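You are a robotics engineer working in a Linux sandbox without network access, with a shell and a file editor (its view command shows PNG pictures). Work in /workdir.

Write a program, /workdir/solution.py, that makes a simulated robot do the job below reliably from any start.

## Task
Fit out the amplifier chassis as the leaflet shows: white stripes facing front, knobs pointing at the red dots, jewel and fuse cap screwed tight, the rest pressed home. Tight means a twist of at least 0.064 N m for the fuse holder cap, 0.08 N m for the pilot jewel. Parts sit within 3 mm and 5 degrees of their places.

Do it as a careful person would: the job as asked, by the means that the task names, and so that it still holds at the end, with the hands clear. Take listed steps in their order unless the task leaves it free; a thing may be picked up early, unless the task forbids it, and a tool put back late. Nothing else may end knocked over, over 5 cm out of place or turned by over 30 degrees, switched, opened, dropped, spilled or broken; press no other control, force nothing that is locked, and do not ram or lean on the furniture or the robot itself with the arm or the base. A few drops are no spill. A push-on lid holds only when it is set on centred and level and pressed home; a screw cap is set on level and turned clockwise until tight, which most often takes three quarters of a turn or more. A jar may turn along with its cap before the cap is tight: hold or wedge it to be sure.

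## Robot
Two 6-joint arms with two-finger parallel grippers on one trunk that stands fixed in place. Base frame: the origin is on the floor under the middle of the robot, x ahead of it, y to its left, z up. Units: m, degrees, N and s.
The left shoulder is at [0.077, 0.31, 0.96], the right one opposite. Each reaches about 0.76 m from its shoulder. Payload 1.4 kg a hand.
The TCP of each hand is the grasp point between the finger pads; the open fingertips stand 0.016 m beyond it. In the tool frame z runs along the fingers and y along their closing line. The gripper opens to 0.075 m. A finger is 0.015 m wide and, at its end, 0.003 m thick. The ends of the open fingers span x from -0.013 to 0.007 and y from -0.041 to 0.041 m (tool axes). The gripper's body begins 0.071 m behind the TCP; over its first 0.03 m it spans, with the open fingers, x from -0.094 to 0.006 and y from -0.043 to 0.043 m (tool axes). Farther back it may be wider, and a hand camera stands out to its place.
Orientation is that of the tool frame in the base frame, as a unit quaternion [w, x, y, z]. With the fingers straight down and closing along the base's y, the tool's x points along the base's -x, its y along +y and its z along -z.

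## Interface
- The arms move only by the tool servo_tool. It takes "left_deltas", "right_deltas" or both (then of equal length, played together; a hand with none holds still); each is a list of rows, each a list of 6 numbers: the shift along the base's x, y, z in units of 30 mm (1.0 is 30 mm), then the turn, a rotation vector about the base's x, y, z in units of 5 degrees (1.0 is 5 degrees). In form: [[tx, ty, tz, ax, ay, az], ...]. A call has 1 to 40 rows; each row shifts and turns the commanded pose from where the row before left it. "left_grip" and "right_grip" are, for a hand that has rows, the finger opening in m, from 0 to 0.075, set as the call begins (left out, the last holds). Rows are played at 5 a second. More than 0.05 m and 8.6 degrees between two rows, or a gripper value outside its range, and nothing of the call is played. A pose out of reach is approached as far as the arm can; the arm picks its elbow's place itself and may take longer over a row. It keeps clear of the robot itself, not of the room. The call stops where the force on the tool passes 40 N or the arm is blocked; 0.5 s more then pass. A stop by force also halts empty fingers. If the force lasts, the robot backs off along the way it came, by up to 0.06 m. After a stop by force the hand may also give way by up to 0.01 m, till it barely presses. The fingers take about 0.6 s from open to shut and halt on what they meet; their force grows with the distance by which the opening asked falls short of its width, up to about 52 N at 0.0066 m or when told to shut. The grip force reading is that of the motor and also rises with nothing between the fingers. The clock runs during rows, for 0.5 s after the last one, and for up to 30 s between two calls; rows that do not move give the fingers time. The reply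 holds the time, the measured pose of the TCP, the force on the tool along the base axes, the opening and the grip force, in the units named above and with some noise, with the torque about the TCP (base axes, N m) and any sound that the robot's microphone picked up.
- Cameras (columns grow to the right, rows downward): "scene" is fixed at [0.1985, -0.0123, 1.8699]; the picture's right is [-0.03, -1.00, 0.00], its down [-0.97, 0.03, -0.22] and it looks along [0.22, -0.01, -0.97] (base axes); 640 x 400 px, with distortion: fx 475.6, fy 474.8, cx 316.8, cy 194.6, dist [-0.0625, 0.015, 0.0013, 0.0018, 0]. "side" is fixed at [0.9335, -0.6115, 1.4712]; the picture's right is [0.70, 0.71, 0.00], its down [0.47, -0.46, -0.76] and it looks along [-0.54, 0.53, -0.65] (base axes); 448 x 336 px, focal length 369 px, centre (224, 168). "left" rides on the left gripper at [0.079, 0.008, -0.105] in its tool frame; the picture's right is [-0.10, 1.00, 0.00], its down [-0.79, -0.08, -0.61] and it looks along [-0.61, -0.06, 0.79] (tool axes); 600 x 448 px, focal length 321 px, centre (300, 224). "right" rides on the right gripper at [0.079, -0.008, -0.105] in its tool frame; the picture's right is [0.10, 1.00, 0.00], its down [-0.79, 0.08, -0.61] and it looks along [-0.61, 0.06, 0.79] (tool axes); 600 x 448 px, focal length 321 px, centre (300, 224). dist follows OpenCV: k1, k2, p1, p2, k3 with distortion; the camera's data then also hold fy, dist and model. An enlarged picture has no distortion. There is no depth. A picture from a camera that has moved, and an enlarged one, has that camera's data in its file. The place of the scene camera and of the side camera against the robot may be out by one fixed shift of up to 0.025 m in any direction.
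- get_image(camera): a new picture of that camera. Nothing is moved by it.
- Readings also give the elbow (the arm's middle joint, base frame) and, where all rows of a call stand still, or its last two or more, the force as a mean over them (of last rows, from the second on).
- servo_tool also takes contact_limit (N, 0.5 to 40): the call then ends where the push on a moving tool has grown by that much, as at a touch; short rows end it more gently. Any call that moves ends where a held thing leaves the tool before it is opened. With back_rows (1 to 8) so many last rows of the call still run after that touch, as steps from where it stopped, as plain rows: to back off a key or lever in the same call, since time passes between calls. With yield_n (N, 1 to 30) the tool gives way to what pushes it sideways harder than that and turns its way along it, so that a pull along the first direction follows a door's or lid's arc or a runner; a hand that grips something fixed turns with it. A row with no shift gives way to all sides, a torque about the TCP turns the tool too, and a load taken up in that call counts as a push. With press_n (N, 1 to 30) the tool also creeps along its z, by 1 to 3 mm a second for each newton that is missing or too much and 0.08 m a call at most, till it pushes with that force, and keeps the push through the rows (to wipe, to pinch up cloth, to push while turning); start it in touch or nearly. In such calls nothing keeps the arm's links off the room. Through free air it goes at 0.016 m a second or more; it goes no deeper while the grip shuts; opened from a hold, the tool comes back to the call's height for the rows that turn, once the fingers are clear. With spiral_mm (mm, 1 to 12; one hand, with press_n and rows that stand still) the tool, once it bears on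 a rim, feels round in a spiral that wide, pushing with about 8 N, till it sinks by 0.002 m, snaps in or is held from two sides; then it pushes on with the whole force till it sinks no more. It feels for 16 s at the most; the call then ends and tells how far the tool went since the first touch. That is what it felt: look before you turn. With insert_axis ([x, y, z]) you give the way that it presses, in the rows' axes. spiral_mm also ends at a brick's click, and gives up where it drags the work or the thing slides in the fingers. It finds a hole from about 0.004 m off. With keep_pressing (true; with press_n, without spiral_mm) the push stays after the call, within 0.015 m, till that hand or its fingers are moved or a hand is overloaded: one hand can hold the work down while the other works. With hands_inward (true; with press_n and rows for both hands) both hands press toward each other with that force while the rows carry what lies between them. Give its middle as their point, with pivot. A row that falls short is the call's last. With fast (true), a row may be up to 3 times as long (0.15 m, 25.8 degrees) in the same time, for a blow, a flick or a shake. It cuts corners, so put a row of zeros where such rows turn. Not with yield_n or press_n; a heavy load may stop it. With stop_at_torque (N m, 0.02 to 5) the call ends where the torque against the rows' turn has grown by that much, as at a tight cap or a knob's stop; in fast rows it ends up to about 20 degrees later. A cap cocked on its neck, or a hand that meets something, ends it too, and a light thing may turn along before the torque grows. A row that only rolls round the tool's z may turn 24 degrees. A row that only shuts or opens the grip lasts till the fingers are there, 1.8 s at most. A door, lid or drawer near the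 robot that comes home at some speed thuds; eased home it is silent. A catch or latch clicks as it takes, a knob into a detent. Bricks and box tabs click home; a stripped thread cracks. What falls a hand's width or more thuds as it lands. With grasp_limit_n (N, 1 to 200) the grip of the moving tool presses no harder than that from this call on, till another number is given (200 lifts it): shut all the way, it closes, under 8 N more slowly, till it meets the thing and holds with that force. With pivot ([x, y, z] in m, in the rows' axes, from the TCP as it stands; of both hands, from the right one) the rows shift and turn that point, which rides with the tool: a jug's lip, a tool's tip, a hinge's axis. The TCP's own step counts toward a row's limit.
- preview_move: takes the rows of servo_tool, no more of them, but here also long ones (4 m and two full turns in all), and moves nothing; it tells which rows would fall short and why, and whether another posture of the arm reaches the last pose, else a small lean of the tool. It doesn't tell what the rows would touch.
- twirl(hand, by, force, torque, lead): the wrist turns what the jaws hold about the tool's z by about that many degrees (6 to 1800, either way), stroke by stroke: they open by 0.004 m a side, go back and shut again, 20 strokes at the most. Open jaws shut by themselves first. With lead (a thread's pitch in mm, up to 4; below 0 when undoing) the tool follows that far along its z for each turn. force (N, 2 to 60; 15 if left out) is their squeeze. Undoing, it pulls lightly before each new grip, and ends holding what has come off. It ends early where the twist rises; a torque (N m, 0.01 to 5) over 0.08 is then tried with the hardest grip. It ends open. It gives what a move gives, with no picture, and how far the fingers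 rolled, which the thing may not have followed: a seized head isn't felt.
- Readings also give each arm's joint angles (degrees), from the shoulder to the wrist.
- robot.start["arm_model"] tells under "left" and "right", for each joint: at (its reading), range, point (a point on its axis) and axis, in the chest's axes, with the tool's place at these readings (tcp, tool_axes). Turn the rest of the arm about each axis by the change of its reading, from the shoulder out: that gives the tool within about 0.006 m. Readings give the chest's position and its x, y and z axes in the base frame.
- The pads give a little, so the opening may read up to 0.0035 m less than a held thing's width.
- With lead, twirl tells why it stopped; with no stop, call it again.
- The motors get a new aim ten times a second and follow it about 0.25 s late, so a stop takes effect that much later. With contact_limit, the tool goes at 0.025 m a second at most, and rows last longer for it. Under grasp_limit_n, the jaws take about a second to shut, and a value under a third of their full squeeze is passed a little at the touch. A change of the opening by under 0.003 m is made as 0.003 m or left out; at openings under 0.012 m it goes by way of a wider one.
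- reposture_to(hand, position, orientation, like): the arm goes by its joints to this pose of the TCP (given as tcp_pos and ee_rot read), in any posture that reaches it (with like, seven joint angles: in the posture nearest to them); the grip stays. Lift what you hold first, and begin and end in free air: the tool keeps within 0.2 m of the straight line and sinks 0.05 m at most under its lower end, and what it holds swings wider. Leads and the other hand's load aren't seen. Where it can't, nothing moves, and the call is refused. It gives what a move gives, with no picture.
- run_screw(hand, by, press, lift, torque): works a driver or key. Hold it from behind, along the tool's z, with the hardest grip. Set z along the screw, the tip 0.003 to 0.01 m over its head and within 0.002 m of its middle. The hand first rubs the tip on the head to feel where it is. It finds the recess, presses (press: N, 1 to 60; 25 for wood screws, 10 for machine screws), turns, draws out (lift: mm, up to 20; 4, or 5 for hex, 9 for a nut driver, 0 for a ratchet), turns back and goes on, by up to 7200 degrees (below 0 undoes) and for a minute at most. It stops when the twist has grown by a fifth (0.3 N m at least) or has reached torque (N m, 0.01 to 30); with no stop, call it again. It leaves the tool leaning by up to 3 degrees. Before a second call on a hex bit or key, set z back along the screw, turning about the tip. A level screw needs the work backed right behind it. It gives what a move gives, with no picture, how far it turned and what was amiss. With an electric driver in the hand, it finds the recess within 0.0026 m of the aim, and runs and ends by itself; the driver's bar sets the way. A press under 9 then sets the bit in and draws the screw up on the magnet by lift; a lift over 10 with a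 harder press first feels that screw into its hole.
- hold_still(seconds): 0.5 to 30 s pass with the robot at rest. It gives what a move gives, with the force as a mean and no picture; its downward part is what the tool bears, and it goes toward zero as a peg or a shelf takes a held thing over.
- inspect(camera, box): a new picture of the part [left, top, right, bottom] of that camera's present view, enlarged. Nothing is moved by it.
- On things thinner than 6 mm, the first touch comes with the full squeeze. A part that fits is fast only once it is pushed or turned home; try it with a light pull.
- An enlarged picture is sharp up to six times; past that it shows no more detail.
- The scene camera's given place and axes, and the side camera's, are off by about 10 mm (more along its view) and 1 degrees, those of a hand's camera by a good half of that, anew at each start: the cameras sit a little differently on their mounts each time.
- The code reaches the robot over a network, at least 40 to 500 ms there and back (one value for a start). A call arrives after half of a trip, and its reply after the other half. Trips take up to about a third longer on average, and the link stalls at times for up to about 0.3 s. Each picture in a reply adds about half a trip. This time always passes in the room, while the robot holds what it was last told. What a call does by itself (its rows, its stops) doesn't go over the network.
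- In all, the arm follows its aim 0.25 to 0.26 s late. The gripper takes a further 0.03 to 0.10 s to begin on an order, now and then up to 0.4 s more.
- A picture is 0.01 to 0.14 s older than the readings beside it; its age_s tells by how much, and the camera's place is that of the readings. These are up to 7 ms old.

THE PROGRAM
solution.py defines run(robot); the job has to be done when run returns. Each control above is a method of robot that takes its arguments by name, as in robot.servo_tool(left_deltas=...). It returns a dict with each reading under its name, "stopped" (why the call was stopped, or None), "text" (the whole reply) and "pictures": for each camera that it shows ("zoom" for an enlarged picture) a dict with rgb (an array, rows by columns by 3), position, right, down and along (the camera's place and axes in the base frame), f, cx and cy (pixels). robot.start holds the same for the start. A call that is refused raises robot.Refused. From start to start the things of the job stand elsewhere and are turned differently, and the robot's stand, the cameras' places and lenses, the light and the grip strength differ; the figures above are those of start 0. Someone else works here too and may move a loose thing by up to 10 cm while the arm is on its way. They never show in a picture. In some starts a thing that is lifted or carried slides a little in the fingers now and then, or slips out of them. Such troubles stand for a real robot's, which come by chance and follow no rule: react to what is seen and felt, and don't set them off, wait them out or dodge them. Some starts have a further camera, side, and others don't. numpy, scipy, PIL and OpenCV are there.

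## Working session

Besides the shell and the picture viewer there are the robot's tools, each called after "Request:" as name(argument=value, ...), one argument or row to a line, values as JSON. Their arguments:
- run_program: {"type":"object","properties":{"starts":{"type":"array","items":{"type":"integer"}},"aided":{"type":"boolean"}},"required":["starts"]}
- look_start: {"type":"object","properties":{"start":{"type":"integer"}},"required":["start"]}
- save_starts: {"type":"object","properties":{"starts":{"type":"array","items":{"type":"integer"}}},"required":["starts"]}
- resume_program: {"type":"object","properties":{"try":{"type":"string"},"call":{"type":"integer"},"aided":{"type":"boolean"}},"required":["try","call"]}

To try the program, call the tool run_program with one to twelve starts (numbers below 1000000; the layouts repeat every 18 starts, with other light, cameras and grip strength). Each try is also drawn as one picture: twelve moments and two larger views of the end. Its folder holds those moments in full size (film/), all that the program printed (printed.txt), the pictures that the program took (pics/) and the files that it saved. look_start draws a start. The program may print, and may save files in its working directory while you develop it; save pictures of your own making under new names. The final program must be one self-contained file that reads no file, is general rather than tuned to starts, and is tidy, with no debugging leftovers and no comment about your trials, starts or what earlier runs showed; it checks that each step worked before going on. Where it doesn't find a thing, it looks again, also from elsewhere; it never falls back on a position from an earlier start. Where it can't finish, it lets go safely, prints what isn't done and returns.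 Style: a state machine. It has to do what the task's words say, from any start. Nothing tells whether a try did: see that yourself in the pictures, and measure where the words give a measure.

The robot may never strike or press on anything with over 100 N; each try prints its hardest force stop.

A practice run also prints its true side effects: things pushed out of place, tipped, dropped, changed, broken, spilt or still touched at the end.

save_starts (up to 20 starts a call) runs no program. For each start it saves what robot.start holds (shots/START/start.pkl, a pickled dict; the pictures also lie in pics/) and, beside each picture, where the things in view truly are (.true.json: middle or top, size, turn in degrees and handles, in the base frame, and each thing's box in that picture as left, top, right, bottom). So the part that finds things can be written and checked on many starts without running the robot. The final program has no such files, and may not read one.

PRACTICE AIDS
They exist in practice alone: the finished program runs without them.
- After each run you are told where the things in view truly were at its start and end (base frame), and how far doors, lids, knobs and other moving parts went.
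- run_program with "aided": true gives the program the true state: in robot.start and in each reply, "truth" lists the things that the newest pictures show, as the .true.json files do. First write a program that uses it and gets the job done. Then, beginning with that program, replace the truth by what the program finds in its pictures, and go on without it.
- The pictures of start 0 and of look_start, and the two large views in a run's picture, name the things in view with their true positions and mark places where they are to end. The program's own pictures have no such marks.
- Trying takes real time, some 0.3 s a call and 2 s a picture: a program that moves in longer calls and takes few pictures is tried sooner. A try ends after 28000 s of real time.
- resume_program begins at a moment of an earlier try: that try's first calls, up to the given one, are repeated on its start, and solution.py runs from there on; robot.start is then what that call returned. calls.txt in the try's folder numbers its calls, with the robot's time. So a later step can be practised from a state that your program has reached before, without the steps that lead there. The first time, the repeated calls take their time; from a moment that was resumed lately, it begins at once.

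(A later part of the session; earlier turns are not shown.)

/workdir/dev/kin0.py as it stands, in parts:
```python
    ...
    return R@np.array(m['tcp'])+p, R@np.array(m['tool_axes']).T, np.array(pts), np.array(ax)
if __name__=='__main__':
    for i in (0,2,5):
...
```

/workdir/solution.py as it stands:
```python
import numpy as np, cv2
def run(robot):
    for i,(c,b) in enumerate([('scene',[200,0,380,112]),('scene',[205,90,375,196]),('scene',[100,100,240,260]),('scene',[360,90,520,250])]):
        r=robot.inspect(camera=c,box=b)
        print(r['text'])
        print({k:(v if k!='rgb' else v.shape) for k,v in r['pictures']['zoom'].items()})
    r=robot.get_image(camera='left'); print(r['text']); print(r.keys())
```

```bash
cd /workdir; cat > dev/base0.py <<'E'
import numpy as np, cv2, pickle, time, os, sys
from scipy.spatial.transform import Rotation as Ro
np.set_printoptions(precision=4,suppress=True,linewidth=160)
def qR(q): return Ro.from_quat([q[1],q[2],q[3],q[0]]).as_matrix()
def Rq(R):
    q=Ro.from_matrix(R).as_quat(); return [q[3],q[0],q[1],q[2]]
R0=np.diag([-1.,1,-1])
def tool(yaw,pitch,roll=0): return Ro.from_euler('ZY',[yaw,-pitch],degrees=True).as_matrix()@R0@Ro.from_euler('z',roll,degrees=True).as_matrix()
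class B:
    def __init__(s,robot):
        s.r=robot; s.last=robot.start; s.log=[]
        s.cmd={h:s.pose(h) for h in('left','right')}
    def pose(s,h): return np.array(s.last[h+'_tcp_pos']),qR(s.last[h+'_ee_rot'])
    def call(s,name,**k):
        t=time.time(); r=getattr(s.r,name)(**k)
        if 'left_tcp_pos' in r: s.last=r
        s.log.append((name,k,r,time.time()-t)); return r
    def goto(s,h,p,R,grip=None,speed=1.0,hold=2,**k):
        p0,Rc=s.cmd[h]; d=np.array(p)-p0; w=Ro.from_matrix(R@Rc.T).as_rotvec(degrees=True)
        n=int(max(1,np.ceil(max(np.linalg.norm(d)/0.03,np.linalg.norm(w)/6)/speed)))
        rows=[list(np.r_[d/n/0.03,w/n/5])]*n+[[0]*6]*hold
        if grip is not None: k[h+'_grip']=grip
        while rows:
            r=s.call('servo_tool',**{h+'_deltas':rows[:40]},**k); rows=rows[40:]
        s.cmd[h]=(np.array(p,float),R)
        pm,Rm=s.pose(h)
        print(h,'t',r['t'],'cmd',np.array(p),'err mm',(pm-p)*1e3,'deg',Ro.from_matrix(Rm@R.T).as_rotvec(degrees=True),'F',r[h+'_ft_force'],'q',r[h+'_joint angles'],'w',r[h+'_grip_width'],r['stopped'],list(r.get('pictures',{})),round(s.log[-1][3],2))
        return r
    def zoom(s,c,u,v,k):
        W,H=dict(left=(600,448),right=(600,448),scene=(640,400),side=(448,336))[c]
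        w,h=W/k/2,H/k/2
        u=np.clip(u,w,W-w); v=np.clip(v,h,H-h)
        return s.call('inspect',camera=c,box=[float(u-w),float(v-h),float(u+w),float(v+h)])
    def save(s): pickle.dump((s.r.start,s.log),open('log.pkl','wb'))
def proj(c,P):
    d=np.array(P)-c['position']; return c['cx']+c['f']*d@c['right']/(d@c['along']), c['cy']+c['f']*d@c['down']/(d@c['along'])
E
cat dev/base0.py > solution.py; cat >> solution.py <<'E'
def run(robot):
    b=B(robot)
    print(os.getcwd(), sys.version)
    for i in range(3):
        r=b.goto('left',*b.cmd['left'])
    print(r['text'])
    def look(h,P,k):
        c=b.call('get_image',camera=h)['pictures'][h]
        for p in P:
            b.zoom(h,*proj(c,p),k); print('  zoom',len(b.log),round(b.log[-1][3],2))
    b.goto('left',[0.40,0.36,0.88],tool(0,10))
    look('left',[[.413,.415,.779],[.415,.473,.758],[.339,.452,.75],[.503,.4,.786],[.503,.31,.79]],3)
    b.goto('left',[0.47,0.33,0.88],tool(0,35))
    look('left',[[.503,.4,.786],[.503,.31,.79]],3)
    b.goto('left',[0.62,0.33,0.88],tool(0,45))
    look('left',[[.681,.33,.755],[.636,.457,.75]],4)
    b.goto('left',[0.52,0.12,0.88],tool(-20,30))
    look('left',[[.52,.2,.79],[.525,.125,.79],[.526,.04,.79],[.587,.07,.79],[.65,.10,.79],[.577,.175,.79]],5)
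    b.goto('right',[0.40,-0.26,0.85],tool(0,20))
    look('right',[[.388,-.233,.766],[.403,-.3,.772],[.463,-.275,.76],[.463,-.195,.761],[.525,-.255,.765]],6)
    b.goto('right',[0.46,-0.40,0.85],tool(0,20))
    look('right',[[.472,-.409,.754]],3)
    b.save()
E
```

```text
(no output)
```

Request:
run_program(
  starts=[0],
)

```text
start 0: the program ran to its end; ended at 20 s after 36 calls; force stops 0; side effects: none; picture: runs/003_start0/film.png
truly, at the start (base frame, m): mains fuse middle [0.463, -0.195, 0.761], turned -90.0 degrees; rectifier tube middle [0.415, 0.473, 0.758], turned -171.0 degrees; power tube middle [0.681, 0.33, 0.755], turned -14.0 degrees; power tube middle [0.503, 0.31, 0.791], turned -90.0 degrees; preamp tube middle [0.413, 0.415, 0.779], turned -90.0 degrees; preamp tube middle [0.339, 0.452, 0.75], turned 62.0 degrees; preamp tube middle [0.636, 0.457, 0.75], turned 100.0 degrees; tube shield middle [0.597, -0.23, 0.77], turned -65.0 degrees; tube shield middle [0.695, -0.286, 0.754], turned 127.0 degrees; tube shield middle [0.472, -0.409, 0.754], turned 22.0 degrees; can capacitor middle [0.503, 0.4, 0.786], turned -90.0 degrees; pilot bulb middle [0.463, -0.275, 0.76], turned -90.0 degrees; fuse holder cap middle [0.388, -0.233, 0.766], turned 76.0 degrees; pilot jewel middle [0.403, -0.3, 0.772], turned -90.0 degrees; pointer knob middle [0.525, -0.195, 0.765], turned -90.0 degrees; pointer knob middle [0.525, -0.255, 0.765], turned -90.0 degrees
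truly, at the end (base frame, m): rectifier tube middle [0.415, 0.473, 0.758], turned -171.0 degrees; power tube middle [0.681, 0.33, 0.755], turned -14.0 degrees; power tube middle [0.503, 0.31, 0.791], turned -90.0 degrees; preamp tube middle [0.413, 0.415, 0.779], turned -90.0 degrees; preamp tube middle [0.339, 0.452, 0.75], turned 62.0 degrees; preamp tube middle [0.636, 0.457, 0.75], turned 100.0 degrees; tube shield middle [0.597, -0.23, 0.77], turned -65.0 degrees; tube shield middle [0.695, -0.286, 0.754], turned 127.0 degrees; tube shield middle [0.472, -0.409, 0.754], turned 22.0 degrees; can capacitor middle [0.503, 0.4, 0.786], turned -90.0 degrees; pilot bulb middle [0.463, -0.275, 0.76], turned -90.0 degrees; fuse holder cap middle [0.388, -0.233, 0.766], turned 76.0 degrees; pilot jewel middle [0.467, -0.324, 0.772], turned -87.0 degrees; pointer knob middle [0.525, -0.195, 0.765], turned -90.0 degrees; pointer knob middle [0.525, -0.255, 0.765], turned -90.0 degrees; pointer knob middle [0.525, -0.315, 0.765], turned -90.0 degrees
07 0.4476 0.9894] err mm [-0.2  0.1  0. ] deg [0. 0. 0.] F [0.7, -0.2, -0.5] q [-29.8, 4.5, 0.0, 97.8, 77.3, 90.6, -29.7] w 0.075 None [] 0.74
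left t 3.5 cmd [0.2707 0.4476 0.9894] err mm [-0.2  0.1  0. ] deg [0. 0. 0.] F [0.7, -0.2, -0.4] q [-29.8, 4.5, 0.0, 97.8, 77.3, 90.6, -29.7] w 0.075 None [] 0.72
t: 3.5
left_tcp_pos: [0.2705, 0.4477, 0.9894]
left_ee_rot: [0.0, -0.001, 1.0, 0.006]
left_ft_force: [0.7, -0.2, -0.4]
left_mean force: [0.27, 0.1, 0.09]
left_wrist_torque: [0.0, 0.04, -0.01]
left_grip_width: 0.075
left_gripper_force: 0.1
left_joint angles: [-29.8, 4.5, 0.0, 97.8, 77.3, 90.6, -29.7]
left_elbow: [0.095, 0.3198, 1.2232]
right_tcp_pos: [0.2502, -0.4761, 1.0138]
right_ee_rot: [-0.001, 0.0, 1.0, -0.007]
right_ft_force: [-0.4, 0.7, 0.7]
right_mean force: [-0.15, 0.25, 0.06]
right_wrist_torque: [0.01, -0.05, -0.01]
right_grip_width: 0.075
right_gripper_force: 0.0
right_joint angles: [-36.5, 4.6, 0.0, 92.1, 82.9, 90.7, -36.5]
right_elbow: [0.0929, -0.3252, 1.223]
left joints allow a turn about the tool's z of: [90.0, -160.0]
chest position: [-0.0001, -0.0001, 0.9599]
chest axes: [[1.0, 0.0, 0.0], [0.0, 1.0, 0.0], [0.0, 0.0, 1.0]]
left t 5.8 cmd [0.4  0.36 0.88] err mm [-1.8  1.7  0.8] deg [-0.1142  0.2442 -0.01  ] F [-0.2, -0.1, 1.1] q [-9.9, 19.6, 0.0, 103.5, 47.3, 88.2, -9.8] w 0.075 None [] 1.53
  zoom 6 0.35
  zoom 7 0.33
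  zoom 8 0.35
  zoom 9 0.37
  zoom 10 0.32
left t 8.3 cmd [0.47 0.33 0.88] err mm [-0.9 -0.3 -0.5] deg [-0.0345  0.3056  0.1093] F [1.9, -0.1, -0.3] q [-4.9, 14.2, 0.0, 116.4, 14.7, 87.2, -3.9] w 0.075 None [] 1.18
  zoom 13 0.34
  zoom 14 0.35
left t 10.8 cmd [0.62 0.33 0.88] err mm [-0.6  0.  -0.4] deg [ 0.1497 -0.0282 -0.062 ] F [-0.9, 0.1, 1.2] q [-3.6, 38.4, 0.0, 85.3, 11.3, 87.5, -2.7] w 0.075 None [] 1.54
  zoom 17 0.35
  zoom 18 0.42
left t 13.6 cmd [0.52 0.12 0.88] err mm [-0.5 -0.6  1.6] deg [-0.3479 -0.0713 -0.1176] F [-1.3, 0.8, -1.7] q [21.5, 34.0, 0.0, 85.3, 30.5, 90.5, 1.3] w 0.075 None [] 1.53
  zoom 21 0.34
  zoom 22 0.31
  zoom 23 0.3
  zoom 24 0.34
  zoom 25 0.32
  zoom 26 0.32
right t 17.4 cmd [ 0.4  -0.26  0.85] err mm [0.9 0.5 1.1] deg [ 0.2258 -0.2816  0.0398] F [0.8, -1.1, 0.6] q [7.1, 13.6, 0.0, 119.8, 26.3, 92.3, 6.6] w 0.075 None [] 3.16
  zoom 29 0.35
  zoom 30 0.29
  zoom 31 0.3
  zoom 32 0.31
  zoom 33 0.31
right t 20.0 cmd [ 0.46 -0.4   0.85] err mm [-0.5 -0.3  1.3] deg [-0.3185 -0.1487 -0.1725] F [-1.3, 1.1, 0.7] q [-14.5, 27.2, 0.0, 100.6, 32.6, 85.3, -13.6] w 0.075 None [] 1.32
  zoom 36 0.37
```

```bash
cd /workdir; cat > dev/mont.py <<'E'
import sys,cv2,glob,numpy as np
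def mont(ims,cols,w=None,out='/workdir/dev/v/a.png',labels=None):
    w=w or ims[0].shape[1]
    o=[]
    for i,im in enumerate(ims):
        im=cv2.resize(im,(w,int(im.shape[0]*w/im.shape[1])),interpolation=cv2.INTER_AREA if im.shape[1]>w else cv2.INTER_CUBIC)
        if im.ndim==2: im=cv2.cvtColor(im,cv2.COLOR_GRAY2BGR)
        if labels: cv2.putText(im,str(labels[i]),(4,16),0,0.5,(0,255,255),1,cv2.LINE_AA)
        o.append(im)
    h=max(i.shape[0] for i in o); o=[np.pad(i,((0,h-i.shape[0]),(0,0),(0,0))) for i in o]
    while len(o)%cols: o.append(np.zeros_like(o[0]))
    cv2.imwrite(out,np.vstack([np.hstack(o[i:i+cols]) for i in range(0,len(o),cols)]))
if __name__=='__main__':
    d=glob.glob(f'/workdir/runs/{sys.argv[1]}*')[0]; cols=int(sys.argv[2]); w=int(sys.argv[3])
    fs=[sorted(glob.glob(f'{d}/pics/{int(n):03d}_*.png'))[0] for n in sys.argv[4:]]
    mont([cv2.imread(f) for f in fs],cols,w,labels=[f.split('/')[-1][:-4] for f in fs])
E
ls runs/003_start0 runs/003_start0/pics | grep -v json | tr '\n' ' '; head -3 runs/003_start0/printed.txt; python3 dev/mont.py 003 3 600 5 6 7 8 9 10
```

```text
runs/003_start0: calls.txt film film.png log.pkl pics printed.txt solution.py  runs/003_start0/pics: 000_left.png 000_right.png 000_scene.png 000_side.png 006_left.png 007_zoom.png 008_zoom.png 009_zoom.png 010_zoom.png 011_zoom.png 013_left.png 014_zoom.png 015_zoom.png 017_left.png 018_zoom.png 020_zoom.png 022_left.png 023_zoom.png 024_zoom.png 025_zoom.png 026_zoom.png 027_zoom.png 028_zoom.png 031_right.png 032_zoom.png 033_zoom.png 034_zoom.png 035_zoom.png 036_zoom.png 038_right.png 039_zoom.png /workdir/runs/003_start0 3.13.15 (main, Aug  5 2026, 12:25:43) [GCC 15.3.0]
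left t 1.2 cmd [0.2707 0.4476 0.9894] err mm [-0.2  0.1  0. ] deg [0. 0. 0.] F [-0.4, 0.4, 0.9] q [-29.8, 4.5, 0.0, 97.8, 77.3, 90.6, -29.7] w 0.075 None [] 0.75
left t 2.3 cmd [0.2707 0.4476 0.9894] err mm [-0.2  0.1  0. ] deg [0. 0. 0.] F [0.7, -0.2, -0.5] q [-29.8, 4.5, 0.0, 97.8, 77.3, 90.6, -29.7] w 0.075 None [] 0.74Traceback (most recent call last):
  File "/workdir/dev/mont.py", line 15, in <module>
    fs=[sorted(glob.glob(f'{d}/pics/{int(n):03d}_*.png'))[0] for n in sys.argv[4:]]
        ~~~~~~~~~~~~~~~~~~~~~~~~~~~~~~~~~~~~~~~~~~~~~~~~~^^^
IndexError: list index out of range
```

View /workdir/dev/v/a.png

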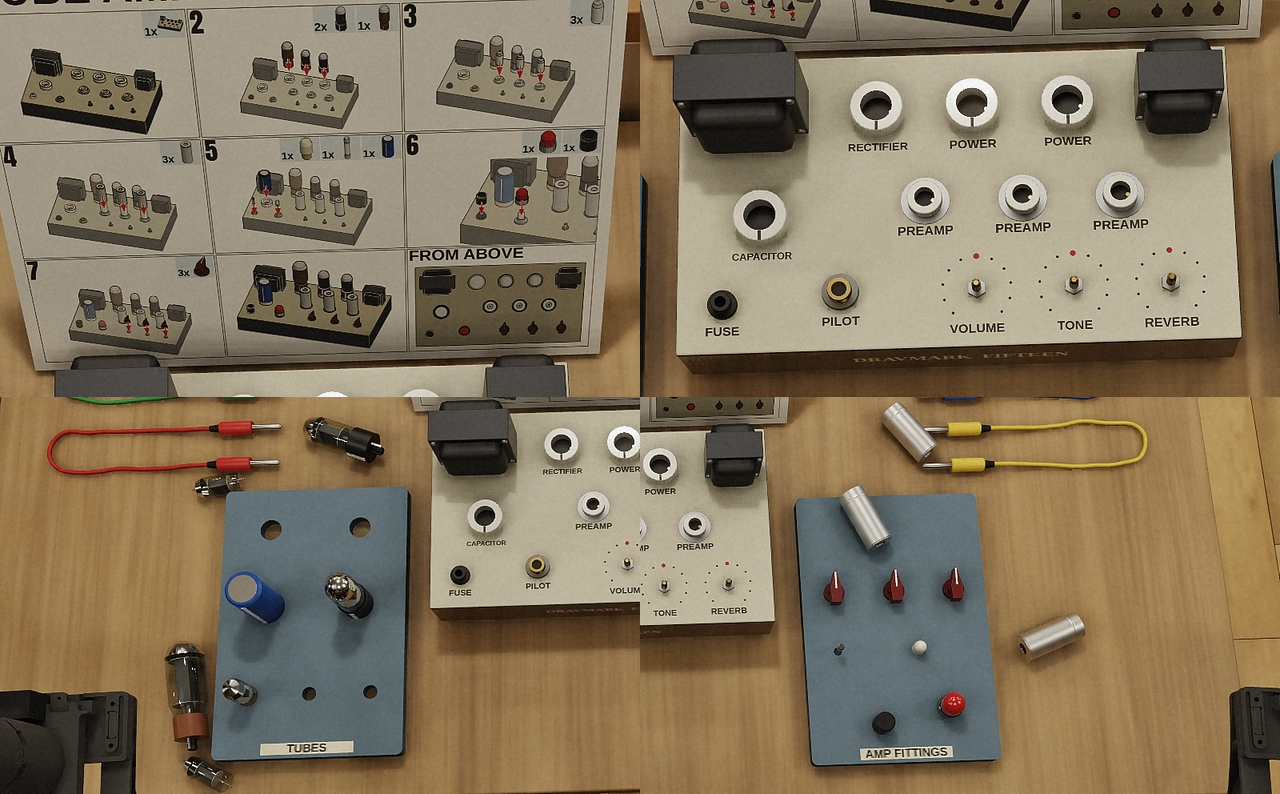

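```bash
cd /workdir; sed -i 's/mont(\[cv2.imread(f) for f in fs\]/mont([cv2.imread(f)[::-1,::-1].copy() for f in fs]/' dev/mont.py; python3 dev/mont.py 003 3 600 6 7 8 9 10 11 14 15 18; cp dev/v/a.png dev/v/b.png;  python3 dev/mont.py 003 3 600 22 23 24 25 26 27 ; cp dev/v/a.png dev/v/c.png; python3 dev/mont.py 003 3 600 31 32 34 35 36 39
```

```text
(no output)
```

View /workdir/dev/v/b.png

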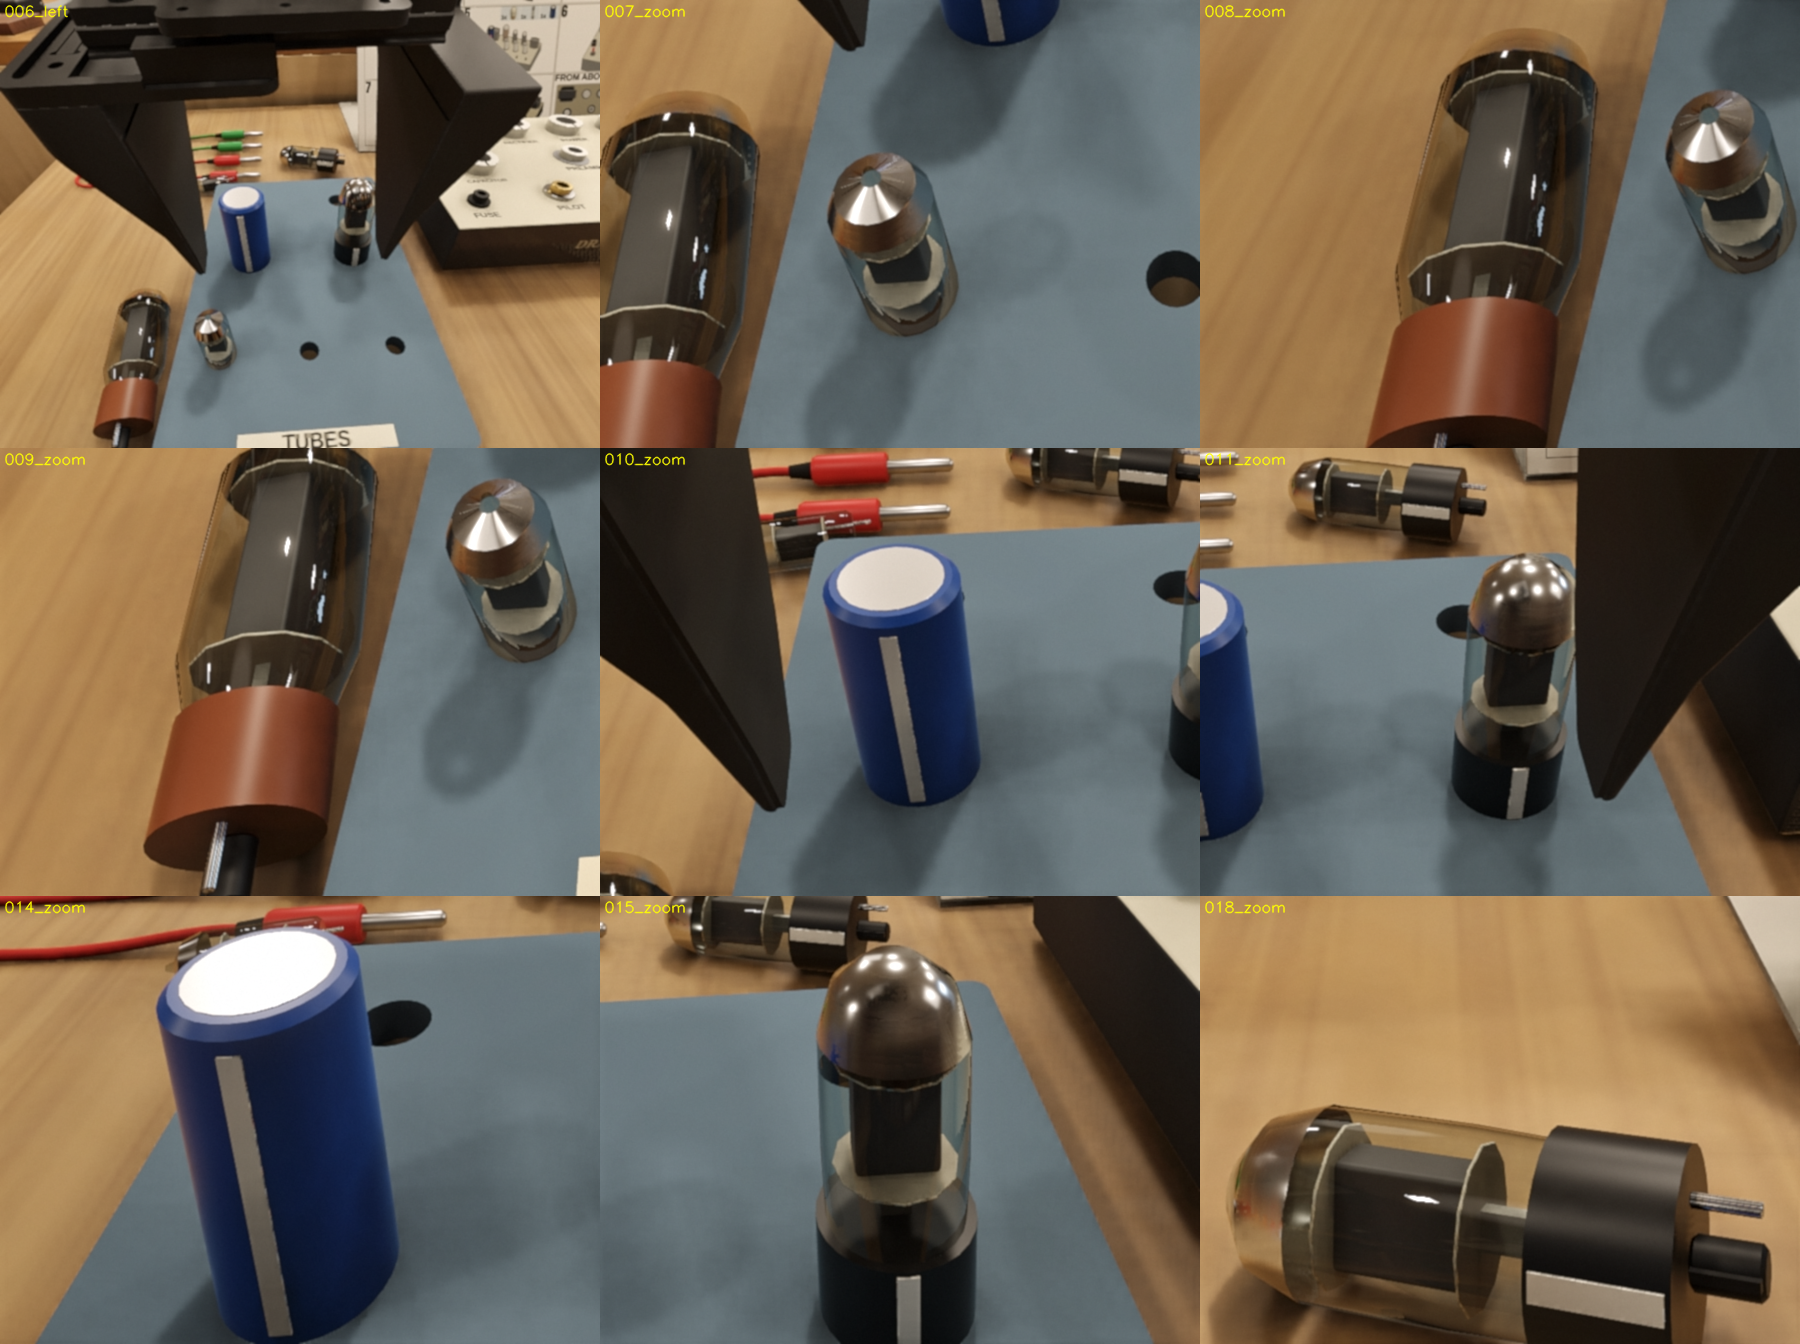

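View /workdir/dev/v/c.png

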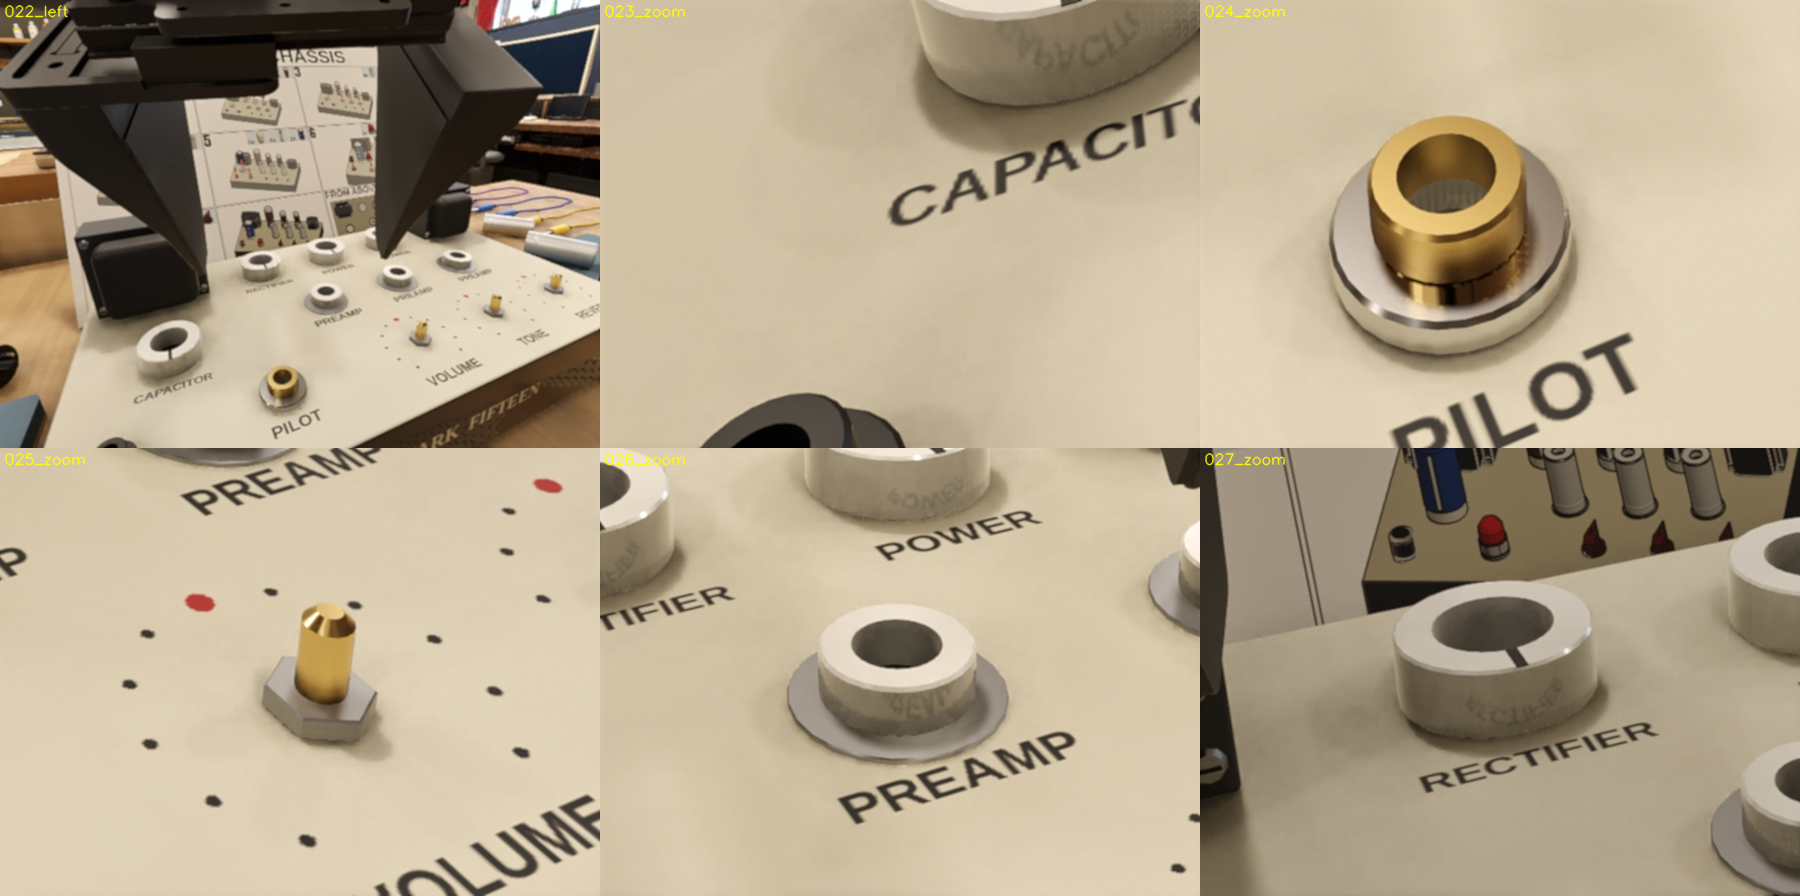

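View /workdir/dev/v/a.png

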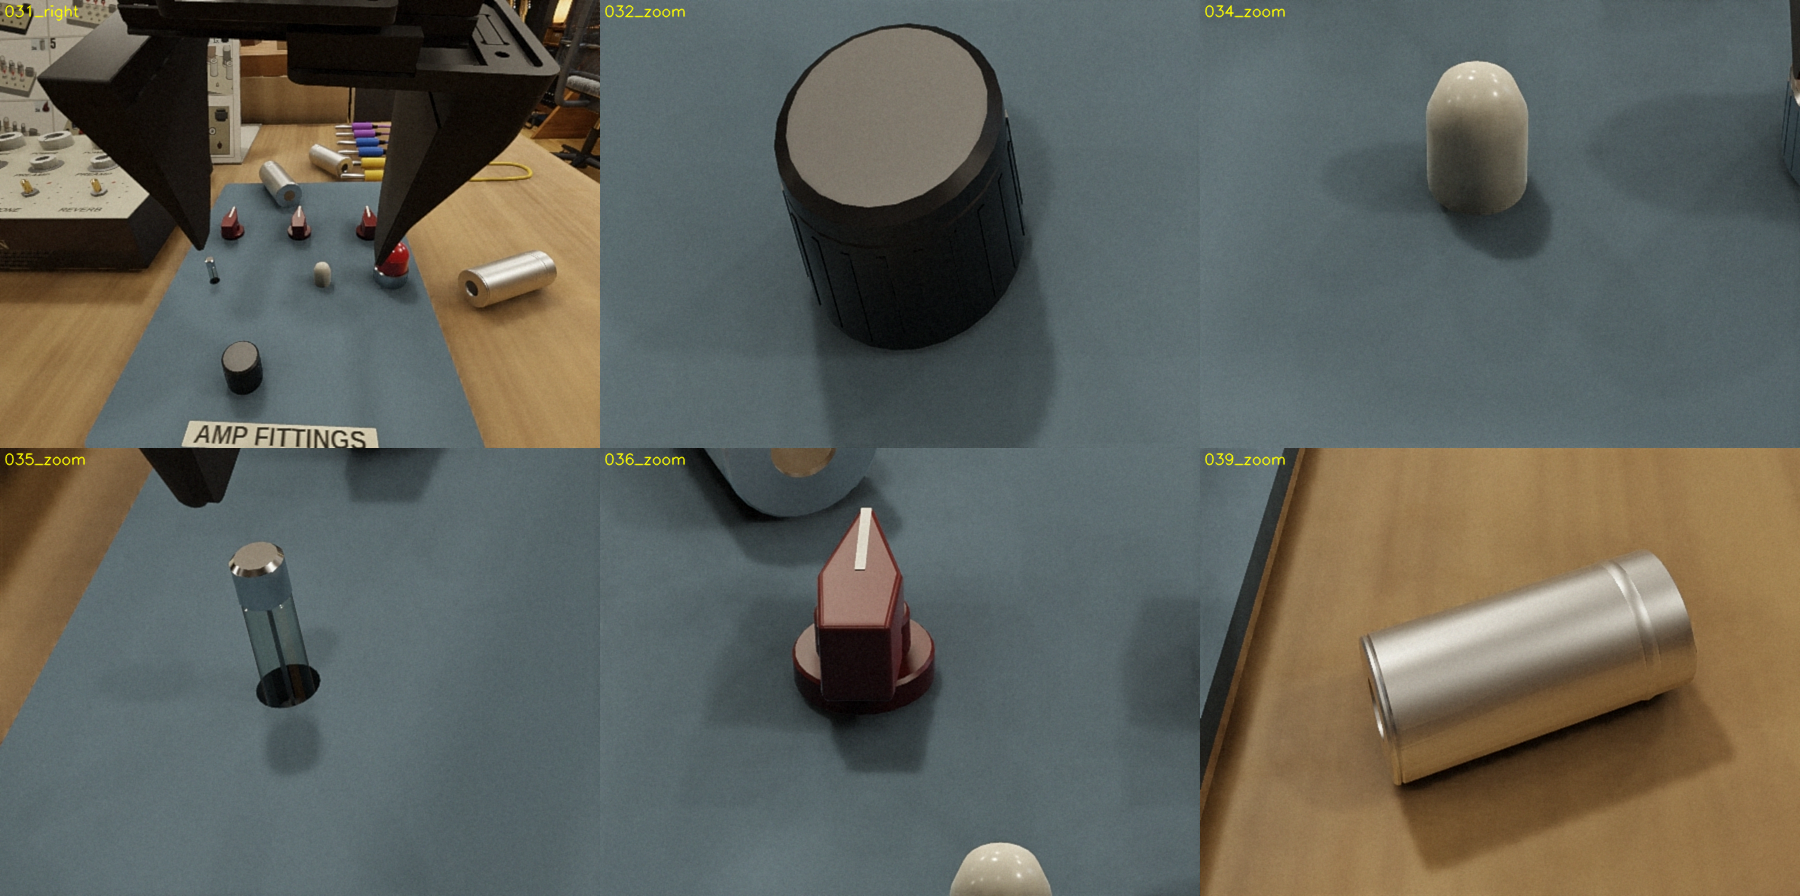

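```bash
cd /workdir
cat >> dev/base0.py <<'E'
SG={'left':1,'right':-1}
def ik(h,p,R):
    s=SG[h]; z=R[:,2]; x=R[:,0]
    W=np.array(p)-0.1663*z-0.044*x-[0.06,0.3*s,0.96]
    a=np.arctan2(W[1],W[0]); e=np.array([np.cos(a),np.sin(a),0]); n=np.array([-e[1],e[0],0])
    ph=np.arctan2(-z[2],z@e); q6=np.arcsin(z@n)
    r=np.hypot(W[0],W[1])-0.074*np.cos(ph)-0.02; hh=W[2]+0.074*np.sin(ph)
    L1,L2,off=0.264,np.hypot(.245,.06),np.arctan2(.06,.245)
    c=(r*r+hh*hh-L1*L1-L2*L2)/(2*L1*L2)
    if abs(c)>1: return None
    b=np.arccos(c); q2=np.arctan2(r,hh)-np.arctan2(L2*np.sin(b),L1+L2*np.cos(b)); q4=b+off
    q5=ph-(q2+q4-np.pi/2)
    x0=-e*np.sin(ph)-np.array([0,0,1])*np.cos(ph); q7=np.arctan2(np.cross(x0,x)@z,x0@x)
    return np.degrees([-s*a,q2,0,q4,q5,np.pi/2+s*q6,-s*q7])
def okq(q,m=4): return q is not None and q[3]>28 and abs(q[4])<88-m and abs(q[5]-90)<88-m and abs(q[6])<118-m
E
cat dev/base0.py > solution.py; cat >> solution.py <<'E'
def run(robot):
    b=B(robot); rng=np.random.default_rng(1)
    for h in('left','right'):
        print(ik(h,*b.pose(h)),robot.start[h+'_joint angles'])
    home={h:(np.array([0.25,0.48*SG[h],1.0]),tool(0,0)) for h in SG}
    for h in SG: b.goto(h,*home[h])
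    yc=0.05
    for cam,k in(('scene',6),('side',6)):
        c=robot.start['pictures'][cam]
        for x in (0.52,0.64):
            for y in (-0.09,0.05,0.19):
                b.zoom(cam,*proj(c,[x,y,0.79]),k)
        for P in([.46,.35,.756],[.55,.35,.756],[.43,-.25,.756],[.55,-.25,.756]):
            b.zoom(cam,*proj(c,P),4)
    for h in SG:
        L=[]
        while len(L)<45:
            p=np.array([rng.uniform(.33,.58),yc+SG[h]*rng.uniform(-.12,.25),rng.uniform(.87,1.0)])
            R=tool(rng.uniform(-60,60)-SG[h]*30,rng.uniform(-20,50),rng.uniform(-70,70))
            q=ik(h,p,R)
            if not okq(q,8): continue
            C=p+R@[.079,0,-.105]; al=R@[-.61,0,.79]
            if C[2]<.89 or (p+R@[-.094,0,-.071])[2]<.91 or (p+R@[-.094,0,-.071])[0]>.62: continue
            d=np.array([.55,yc,.785])-C; dl=R.T@d/np.linalg.norm(d)
            if dl@[-.61,0,.79]<np.cos(np.radians(32)) or dl@[-.79,0,-.61]>0.05: continue
            L.append((p,R,q))
        cur=np.array(b.last[h+'_joint angles'])
        while L:
            i=np.argmin([np.abs(q-cur).max() for _,_,q in L]); p,R,cur=L.pop(i)
            b.goto(h,p,R,speed=1.2); b.call('get_image',camera=h)
        b.goto(h,[.36,.3*SG[h],1.0],tool(0,10)); b.goto(h,*home[h])
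    b.save()
E
```

```text
(no output)
```

Request:
run_program(
  starts=[0,4],
)

```text
start 0: the program ran to its end; ended at 197 s after 206 calls; force stops 0; side effects: none; picture: runs/004_start0/film.png
truly, at the start (base frame, m): mains fuse middle [0.463, -0.195, 0.761], turned -90.0 degrees; rectifier tube middle [0.415, 0.473, 0.758], turned -171.0 degrees; power tube middle [0.681, 0.33, 0.755], turned -14.0 degrees; power tube middle [0.503, 0.31, 0.791], turned -90.0 degrees; preamp tube middle [0.413, 0.415, 0.779], turned -90.0 degrees; preamp tube middle [0.339, 0.452, 0.75], turned 62.0 degrees; preamp tube middle [0.636, 0.457, 0.75], turned 100.0 degrees; tube shield middle [0.597, -0.23, 0.77], turned -65.0 degrees; tube shield middle [0.695, -0.286, 0.754], turned 127.0 degrees; tube shield middle [0.472, -0.409, 0.754], turned 22.0 degrees; can capacitor middle [0.503, 0.4, 0.786], turned -90.0 degrees; pilot bulb middle [0.463, -0.275, 0.76], turned -90.0 degrees; fuse holder cap middle [0.388, -0.233, 0.766], turned 76.0 degrees; pilot jewel middle [0.403, -0.3, 0.772], turned -90.0 degrees; pointer knob middle [0.525, -0.195, 0.765], turned -90.0 degrees; pointer knob middle [0.525, -0.255, 0.765], turned -90.0 degrees
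truly, at the end (base frame, m): mains fuse middle [0.463, -0.195, 0.761], turned -90.0 degrees; rectifier tube middle [0.415, 0.473, 0.758], turned -171.0 degrees; power tube middle [0.681, 0.33, 0.755], turned -14.0 degrees; power tube middle [0.503, 0.31, 0.791], turned -90.0 degrees; preamp tube middle [0.413, 0.415, 0.779], turned -90.0 degrees; preamp tube middle [0.339, 0.452, 0.75], turned 62.0 degrees; preamp tube middle [0.636, 0.457, 0.75], turned 100.0 degrees; tube shield middle [0.597, -0.23, 0.77], turned -65.0 degrees; tube shield middle [0.695, -0.286, 0.754], turned 127.0 degrees; tube shield middle [0.472, -0.409, 0.754], turned 22.0 degrees; can capacitor middle [0.503, 0.4, 0.786], turned -90.0 degrees; pilot bulb middle [0.463, -0.275, 0.76], turned -90.0 degrees; fuse holder cap middle [0.388, -0.233, 0.766], turned 76.0 degrees; pilot jewel middle [0.403, -0.3, 0.772], turned -90.0 degrees; pointer knob middle [0.525, -0.195, 0.765], turned -90.0 degrees; pointer knob middle [0.525, -0.255, 0.765], turned -90.0 degrees
8, -78.7] w 0.075 None [] 0.88
right t 168.7 cmd [ 0.5022 -0.1727  0.9337] err mm [0.5758 0.0364 0.2255] deg [-0.1317  0.2498  0.0272] F [-0.8, 0.3, -0.6] q [11.9, 15.3, 0.0, 105.7, 26.8, 64.0, -89.7] w 0.075 None [] 0.73
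right t 170.7 cmd [ 0.4824 -0.1691  0.945 ] err mm [ 0.2351 -0.544   1.2102] deg [-0.2356 -0.3474  0.294 ] F [-1.4, -0.2, -0.3] q [10.6, 21.0, 0.0, 90.5, 46.2, 59.1, -68.1] w 0.075 None [] 0.97
right t 172.4 cmd [ 0.4717 -0.1268  0.9383] err mm [-0.1652 -0.5087  1.2367] deg [ 0.0705 -0.1522  0.0961] F [-0.5, -1.1, -0.9] q [15.8, 30.2, 0.0, 77.0, 57.1, 59.4, -53.3] w 0.075 None [] 0.76
right t 174.4 cmd [ 0.3992 -0.0716  0.9736] err mm [ 0.0283 -0.441   1.3736] deg [ 0.4882 -0.2583  0.3065] F [-0.9, -0.7, -0.1] q [35.5, 27.5, 0.0, 70.7, 68.8, 87.4, -25.3] w 0.075 None [] 0.98
right t 176.2 cmd [ 0.5062 -0.0317  0.9303] err mm [-1.1956 -0.4667  1.0222] deg [ 0.1354  0.1549 -0.1305] F [-1.0, -0.5, -0.5] q [34.6, 40.1, 0.0, 64.0, 48.5, 93.9, -29.3] w 0.075 None [] 0.94
right t 177.8 cmd [ 0.5267 -0.0737  0.9375] err mm [-0.6895 -0.8125  2.7775] deg [0.4419 0.071  0.1363] F [-1.1, -0.6, -1.5] q [34.8, 45.1, 0.0, 55.9, 55.6, 111.3, -28.7] w 0.075 None [] 0.91
right t 180.2 cmd [ 0.5408 -0.0244  0.9213] err mm [-2.2832  0.2908 -0.4758] deg [-0.2422  0.1008  0.1379] F [-5.3, -3.7, -2.8] q [31.6, 55.2, 0.0, 38.1, 65.6, 82.3, -60.2] w 0.075 None [] 1.27
right t 182.0 cmd [ 0.5689 -0.0648  0.9359] err mm [-0.9691 -0.6688 -3.2279] deg [-0.1175  0.7314  0.0567] F [1.7, 0.9, 0.2] q [29.5, 32.7, 0.0, 85.7, 18.3, 91.9, -66.6] w 0.075 None [] 0.98
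right t 184.5 cmd [ 0.3757 -0.1487  0.988 ] err mm [ 1.7779 -0.3356 -2.2973] deg [-0.0948  0.0119  0.0093] F [0.2, 0.6, 0.5] q [21.2, -8.6, 0.0, 117.5, 37.1, 68.1, -62.6] w 0.075 None [] 1.32
right t 187.5 cmd [ 0.3894 -0.1271  0.9369] err mm [-1.0051 -0.326   2.5204] deg [ 0.1089 -0.2569  0.2571] F [0.2, 0.3, -0.6] q [20.5, -3.2, 0.0, 125.9, 15.3, 76.3, 9.8] w 0.075 None [] 1.72
right t 190.6 cmd [ 0.4141 -0.0095  0.896 ] err mm [-0.9819 -1.0975  1.5739] deg [ 0.0125 -0.3873  0.0564] F [-1.7, -1.2, 0.5] q [43.9, 16.2, 0.0, 115.2, 14.6, 116.8, 94.2] w 0.075 None [] 1.86
right t 194.0 cmd [ 0.36 -0.3   1.  ] err mm [0.3 0.2 0.1] deg [0.4467 0.0158 0.1541] F [-1.7, 0.8, -0.3] q [-0.2, 6.6, 0.0, 92.1, 71.3, 89.6, -0.3] w 0.075 None [] 2.08
right t 196.6 cmd [ 0.25 -0.48  1.  ] err mm [-3.2  3.1  2.1] deg [ 0.1146 -0.2292  0.1146] F [-2.0, 0.6, -0.2] q [-37.6, 4.1, 0.0, 95.2, 80.6, 89.7, -37.7] w 0.075 None [] 1.85

start 4: the program ran to its end; ended at 216 s after 206 calls; force stops 0; side effects: none; picture: runs/004_start4/film.png
truly, at the start (base frame, m): mains fuse middle [0.463, -0.195, 0.761], turned -90.0 degrees; rectifier tube middle [0.583, 0.4, 0.801], turned -90.0 degrees; power tube middle [0.68, 0.327, 0.755], turned 169.0 degrees; power tube middle [0.503, 0.31, 0.791], turned -90.0 degrees; preamp tube middle [0.356, 0.486, 0.75], turned 130.0 degrees; preamp tube middle [0.412, 0.468, 0.75], turned 61.0 degrees; preamp tube middle [0.643, 0.446, 0.75], turned -1.0 degrees; tube shield middle [0.677, -0.228, 0.754], turned 63.0 degrees; tube shield middle [0.596, -0.167, 0.769], turned -131.0 degrees; tube shield middle [0.346, -0.366, 0.754], turned -178.0 degrees; can capacitor middle [0.503, 0.4, 0.786], turned -90.0 degrees;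 pilot bulb middle [0.463, -0.275, 0.76], turned -90.0 degrees; fuse holder cap middle [0.403, -0.215, 0.766], turned -90.0 degrees; pilot jewel middle [0.403, -0.3, 0.772], turned -90.0 degrees; pointer knob middle [0.525, -0.195, 0.765], turned -90.0 degrees; pointer knob middle [0.525, -0.255, 0.765], turned -90.0 degrees
truly, at the end (base frame, m): mains fuse middle [0.463, -0.195, 0.761], turned -90.0 degrees; rectifier tube middle [0.583, 0.4, 0.801], turned -90.0 degrees; power tube middle [0.68, 0.327, 0.755], turned 169.0 degrees; power tube middle [0.503, 0.31, 0.791], turned -90.0 degrees; preamp tube middle [0.356, 0.486, 0.75], turned 130.0 degrees; preamp tube middle [0.412, 0.468, 0.75], turned 61.0 degrees; preamp tube middle [0.643, 0.446, 0.75], turned -1.0 degrees; tube shield middle [0.677, -0.228, 0.754], turned 63.0 degrees; tube shield middle [0.596, -0.167, 0.769], turned -131.0 degrees; tube shield middle [0.346, -0.366, 0.754], turned -178.0 degrees; can capacitor middle [0.503, 0.4, 0.786], turned -90.0 degrees; pilot bulb middle [0.463, -0.275, 0.76], turned -90.0 degrees; fuse holder cap middle [0.403, -0.215, 0.766], turned -90.0 degrees; pilot jewel middle [0.403, -0.3, 0.772], turned -90.0 degrees; pointer knob middle [0.525, -0.195, 0.765], turned -90.0 degrees; pointer knob middle [0.525, -0.255, 0.765], turned -90.0 degrees
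.1, 79.0, -78.4] w 0.075 None [] 0.94
right t 186.5 cmd [ 0.5022 -0.1727  0.9337] err mm [-2.1242  0.1364 -0.4745] deg [-0.2846  0.462   0.1288] F [0.8, 0.4, -1.7] q [12.0, 15.0, 0.0, 106.2, 26.9, 64.0, -89.7] w 0.075 None [] 0.84
right t 188.7 cmd [ 0.4824 -0.1691  0.945 ] err mm [-1.1649 -0.444   0.9102] deg [-0.2212 -0.0409  0.3929] F [-1.3, 0.1, -0.7] q [10.6, 21.0, 0.0, 90.6, 46.5, 58.9, -68.2] w 0.075 None [] 1.13
right t 190.5 cmd [ 0.4717 -0.1268  0.9383] err mm [-1.7652 -0.8087  1.1367] deg [ 0.225  -0.3048 -0.0389] F [-1.3, 0.2, -0.4] q [15.8, 29.6, 0.0, 78.0, 56.4, 59.3, -53.1] w 0.075 None [] 0.97
right t 192.6 cmd [ 0.3992 -0.0716  0.9736] err mm [1.0283 0.859  0.5736] deg [ 0.2306 -0.2629  0.2272] F [-4.0, -3.6, -2.1] q [35.6, 28.0, 0.0, 70.2, 68.9, 87.7, -25.2] w 0.075 None [] 0.98
right t 194.6 cmd [ 0.5062 -0.0317  0.9303] err mm [-2.8956 -1.4667  3.4222] deg [0.2094 0.3443 0.1693] F [-2.5, -1.2, -0.5] q [34.6, 39.8, 0.0, 63.8, 49.2, 93.6, -29.4] w 0.075 None [] 1.17
right t 196.4 cmd [ 0.5267 -0.0737  0.9375] err mm [-2.2895 -2.3125  2.9775] deg [0.2437 0.1525 0.2844] F [-0.9, -0.7, 0.3] q [34.7, 44.5, 0.0, 56.9, 55.3, 111.3, -28.9] w 0.075 None [] 1.07
right t 198.8 cmd [ 0.5408 -0.0244  0.9213] err mm [-1.5832 -0.9092  4.7242] deg [ 0.2238 -0.0754 -0.2437] F [-1.8, -0.5, -1.1] q [31.4, 55.0, 0.0, 37.3, 66.2, 82.1, -59.9] w 0.075 None [] 1.38
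right t 200.9 cmd [ 0.5689 -0.0648  0.9359] err mm [-0.1691  1.8312 -2.8279] deg [-0.1175  0.7314  0.0567] F [2.4, 1.5, 0.0] q [29.7, 33.0, 0.0, 85.1, 18.6, 92.1, -66.5] w 0.075 None [] 1.26
right t 203.5 cmd [ 0.3757 -0.1487  0.988 ] err mm [-2.7221 -2.6356  1.1027] deg [-0.0182 -0.0639  0.0014] F [1.0, 0.1, -0.2] q [21.1, -9.8, 0.0, 117.8, 38.1, 68.0, -62.7] w 0.075 None [] 1.64
right t 206.8 cmd [ 0.3894 -0.1271  0.9369] err mm [-1.1051  1.374   2.0204] deg [ 0.1639 -0.1597  0.4211] F [0.7, 1.5, -0.2] q [20.8, -3.1, 0.0, 125.9, 15.1, 76.4, 9.9] w 0.075 None [] 1.85
right t 210.0 cmd [ 0.4141 -0.0095  0.896 ] err mm [ 0.0181 -1.2975  1.3739] deg [-0.0226 -0.4086  0.1497] F [0.0, -1.0, 1.3] q [43.7, 16.3, 0.0, 115.1, 14.5, 116.7, 93.9] w 0.075 None [] 1.86
right t 213.6 cmd [ 0.36 -0.3   1.  ] err mm [0.8 2.7 3.1] deg [ 0.2383  0.0158 -0.0942] F [0.2, -0.1, 0.9] q [0.4, 6.9, 0.0, 91.1, 72.0, 89.9, 0.5] w 0.075 None [] 2.17
right t 216.2 cmd [ 0.25 -0.48  1.  ] err mm [-0.7  0.1  2. ] deg [ 0.     -0.3438 -0.1146] F [0.4, -0.1, -0.9] q [-37.8, 4.9, 0.0, 94.5, 80.4, 89.8, -37.7] w 0.075 None [] 1.45
```

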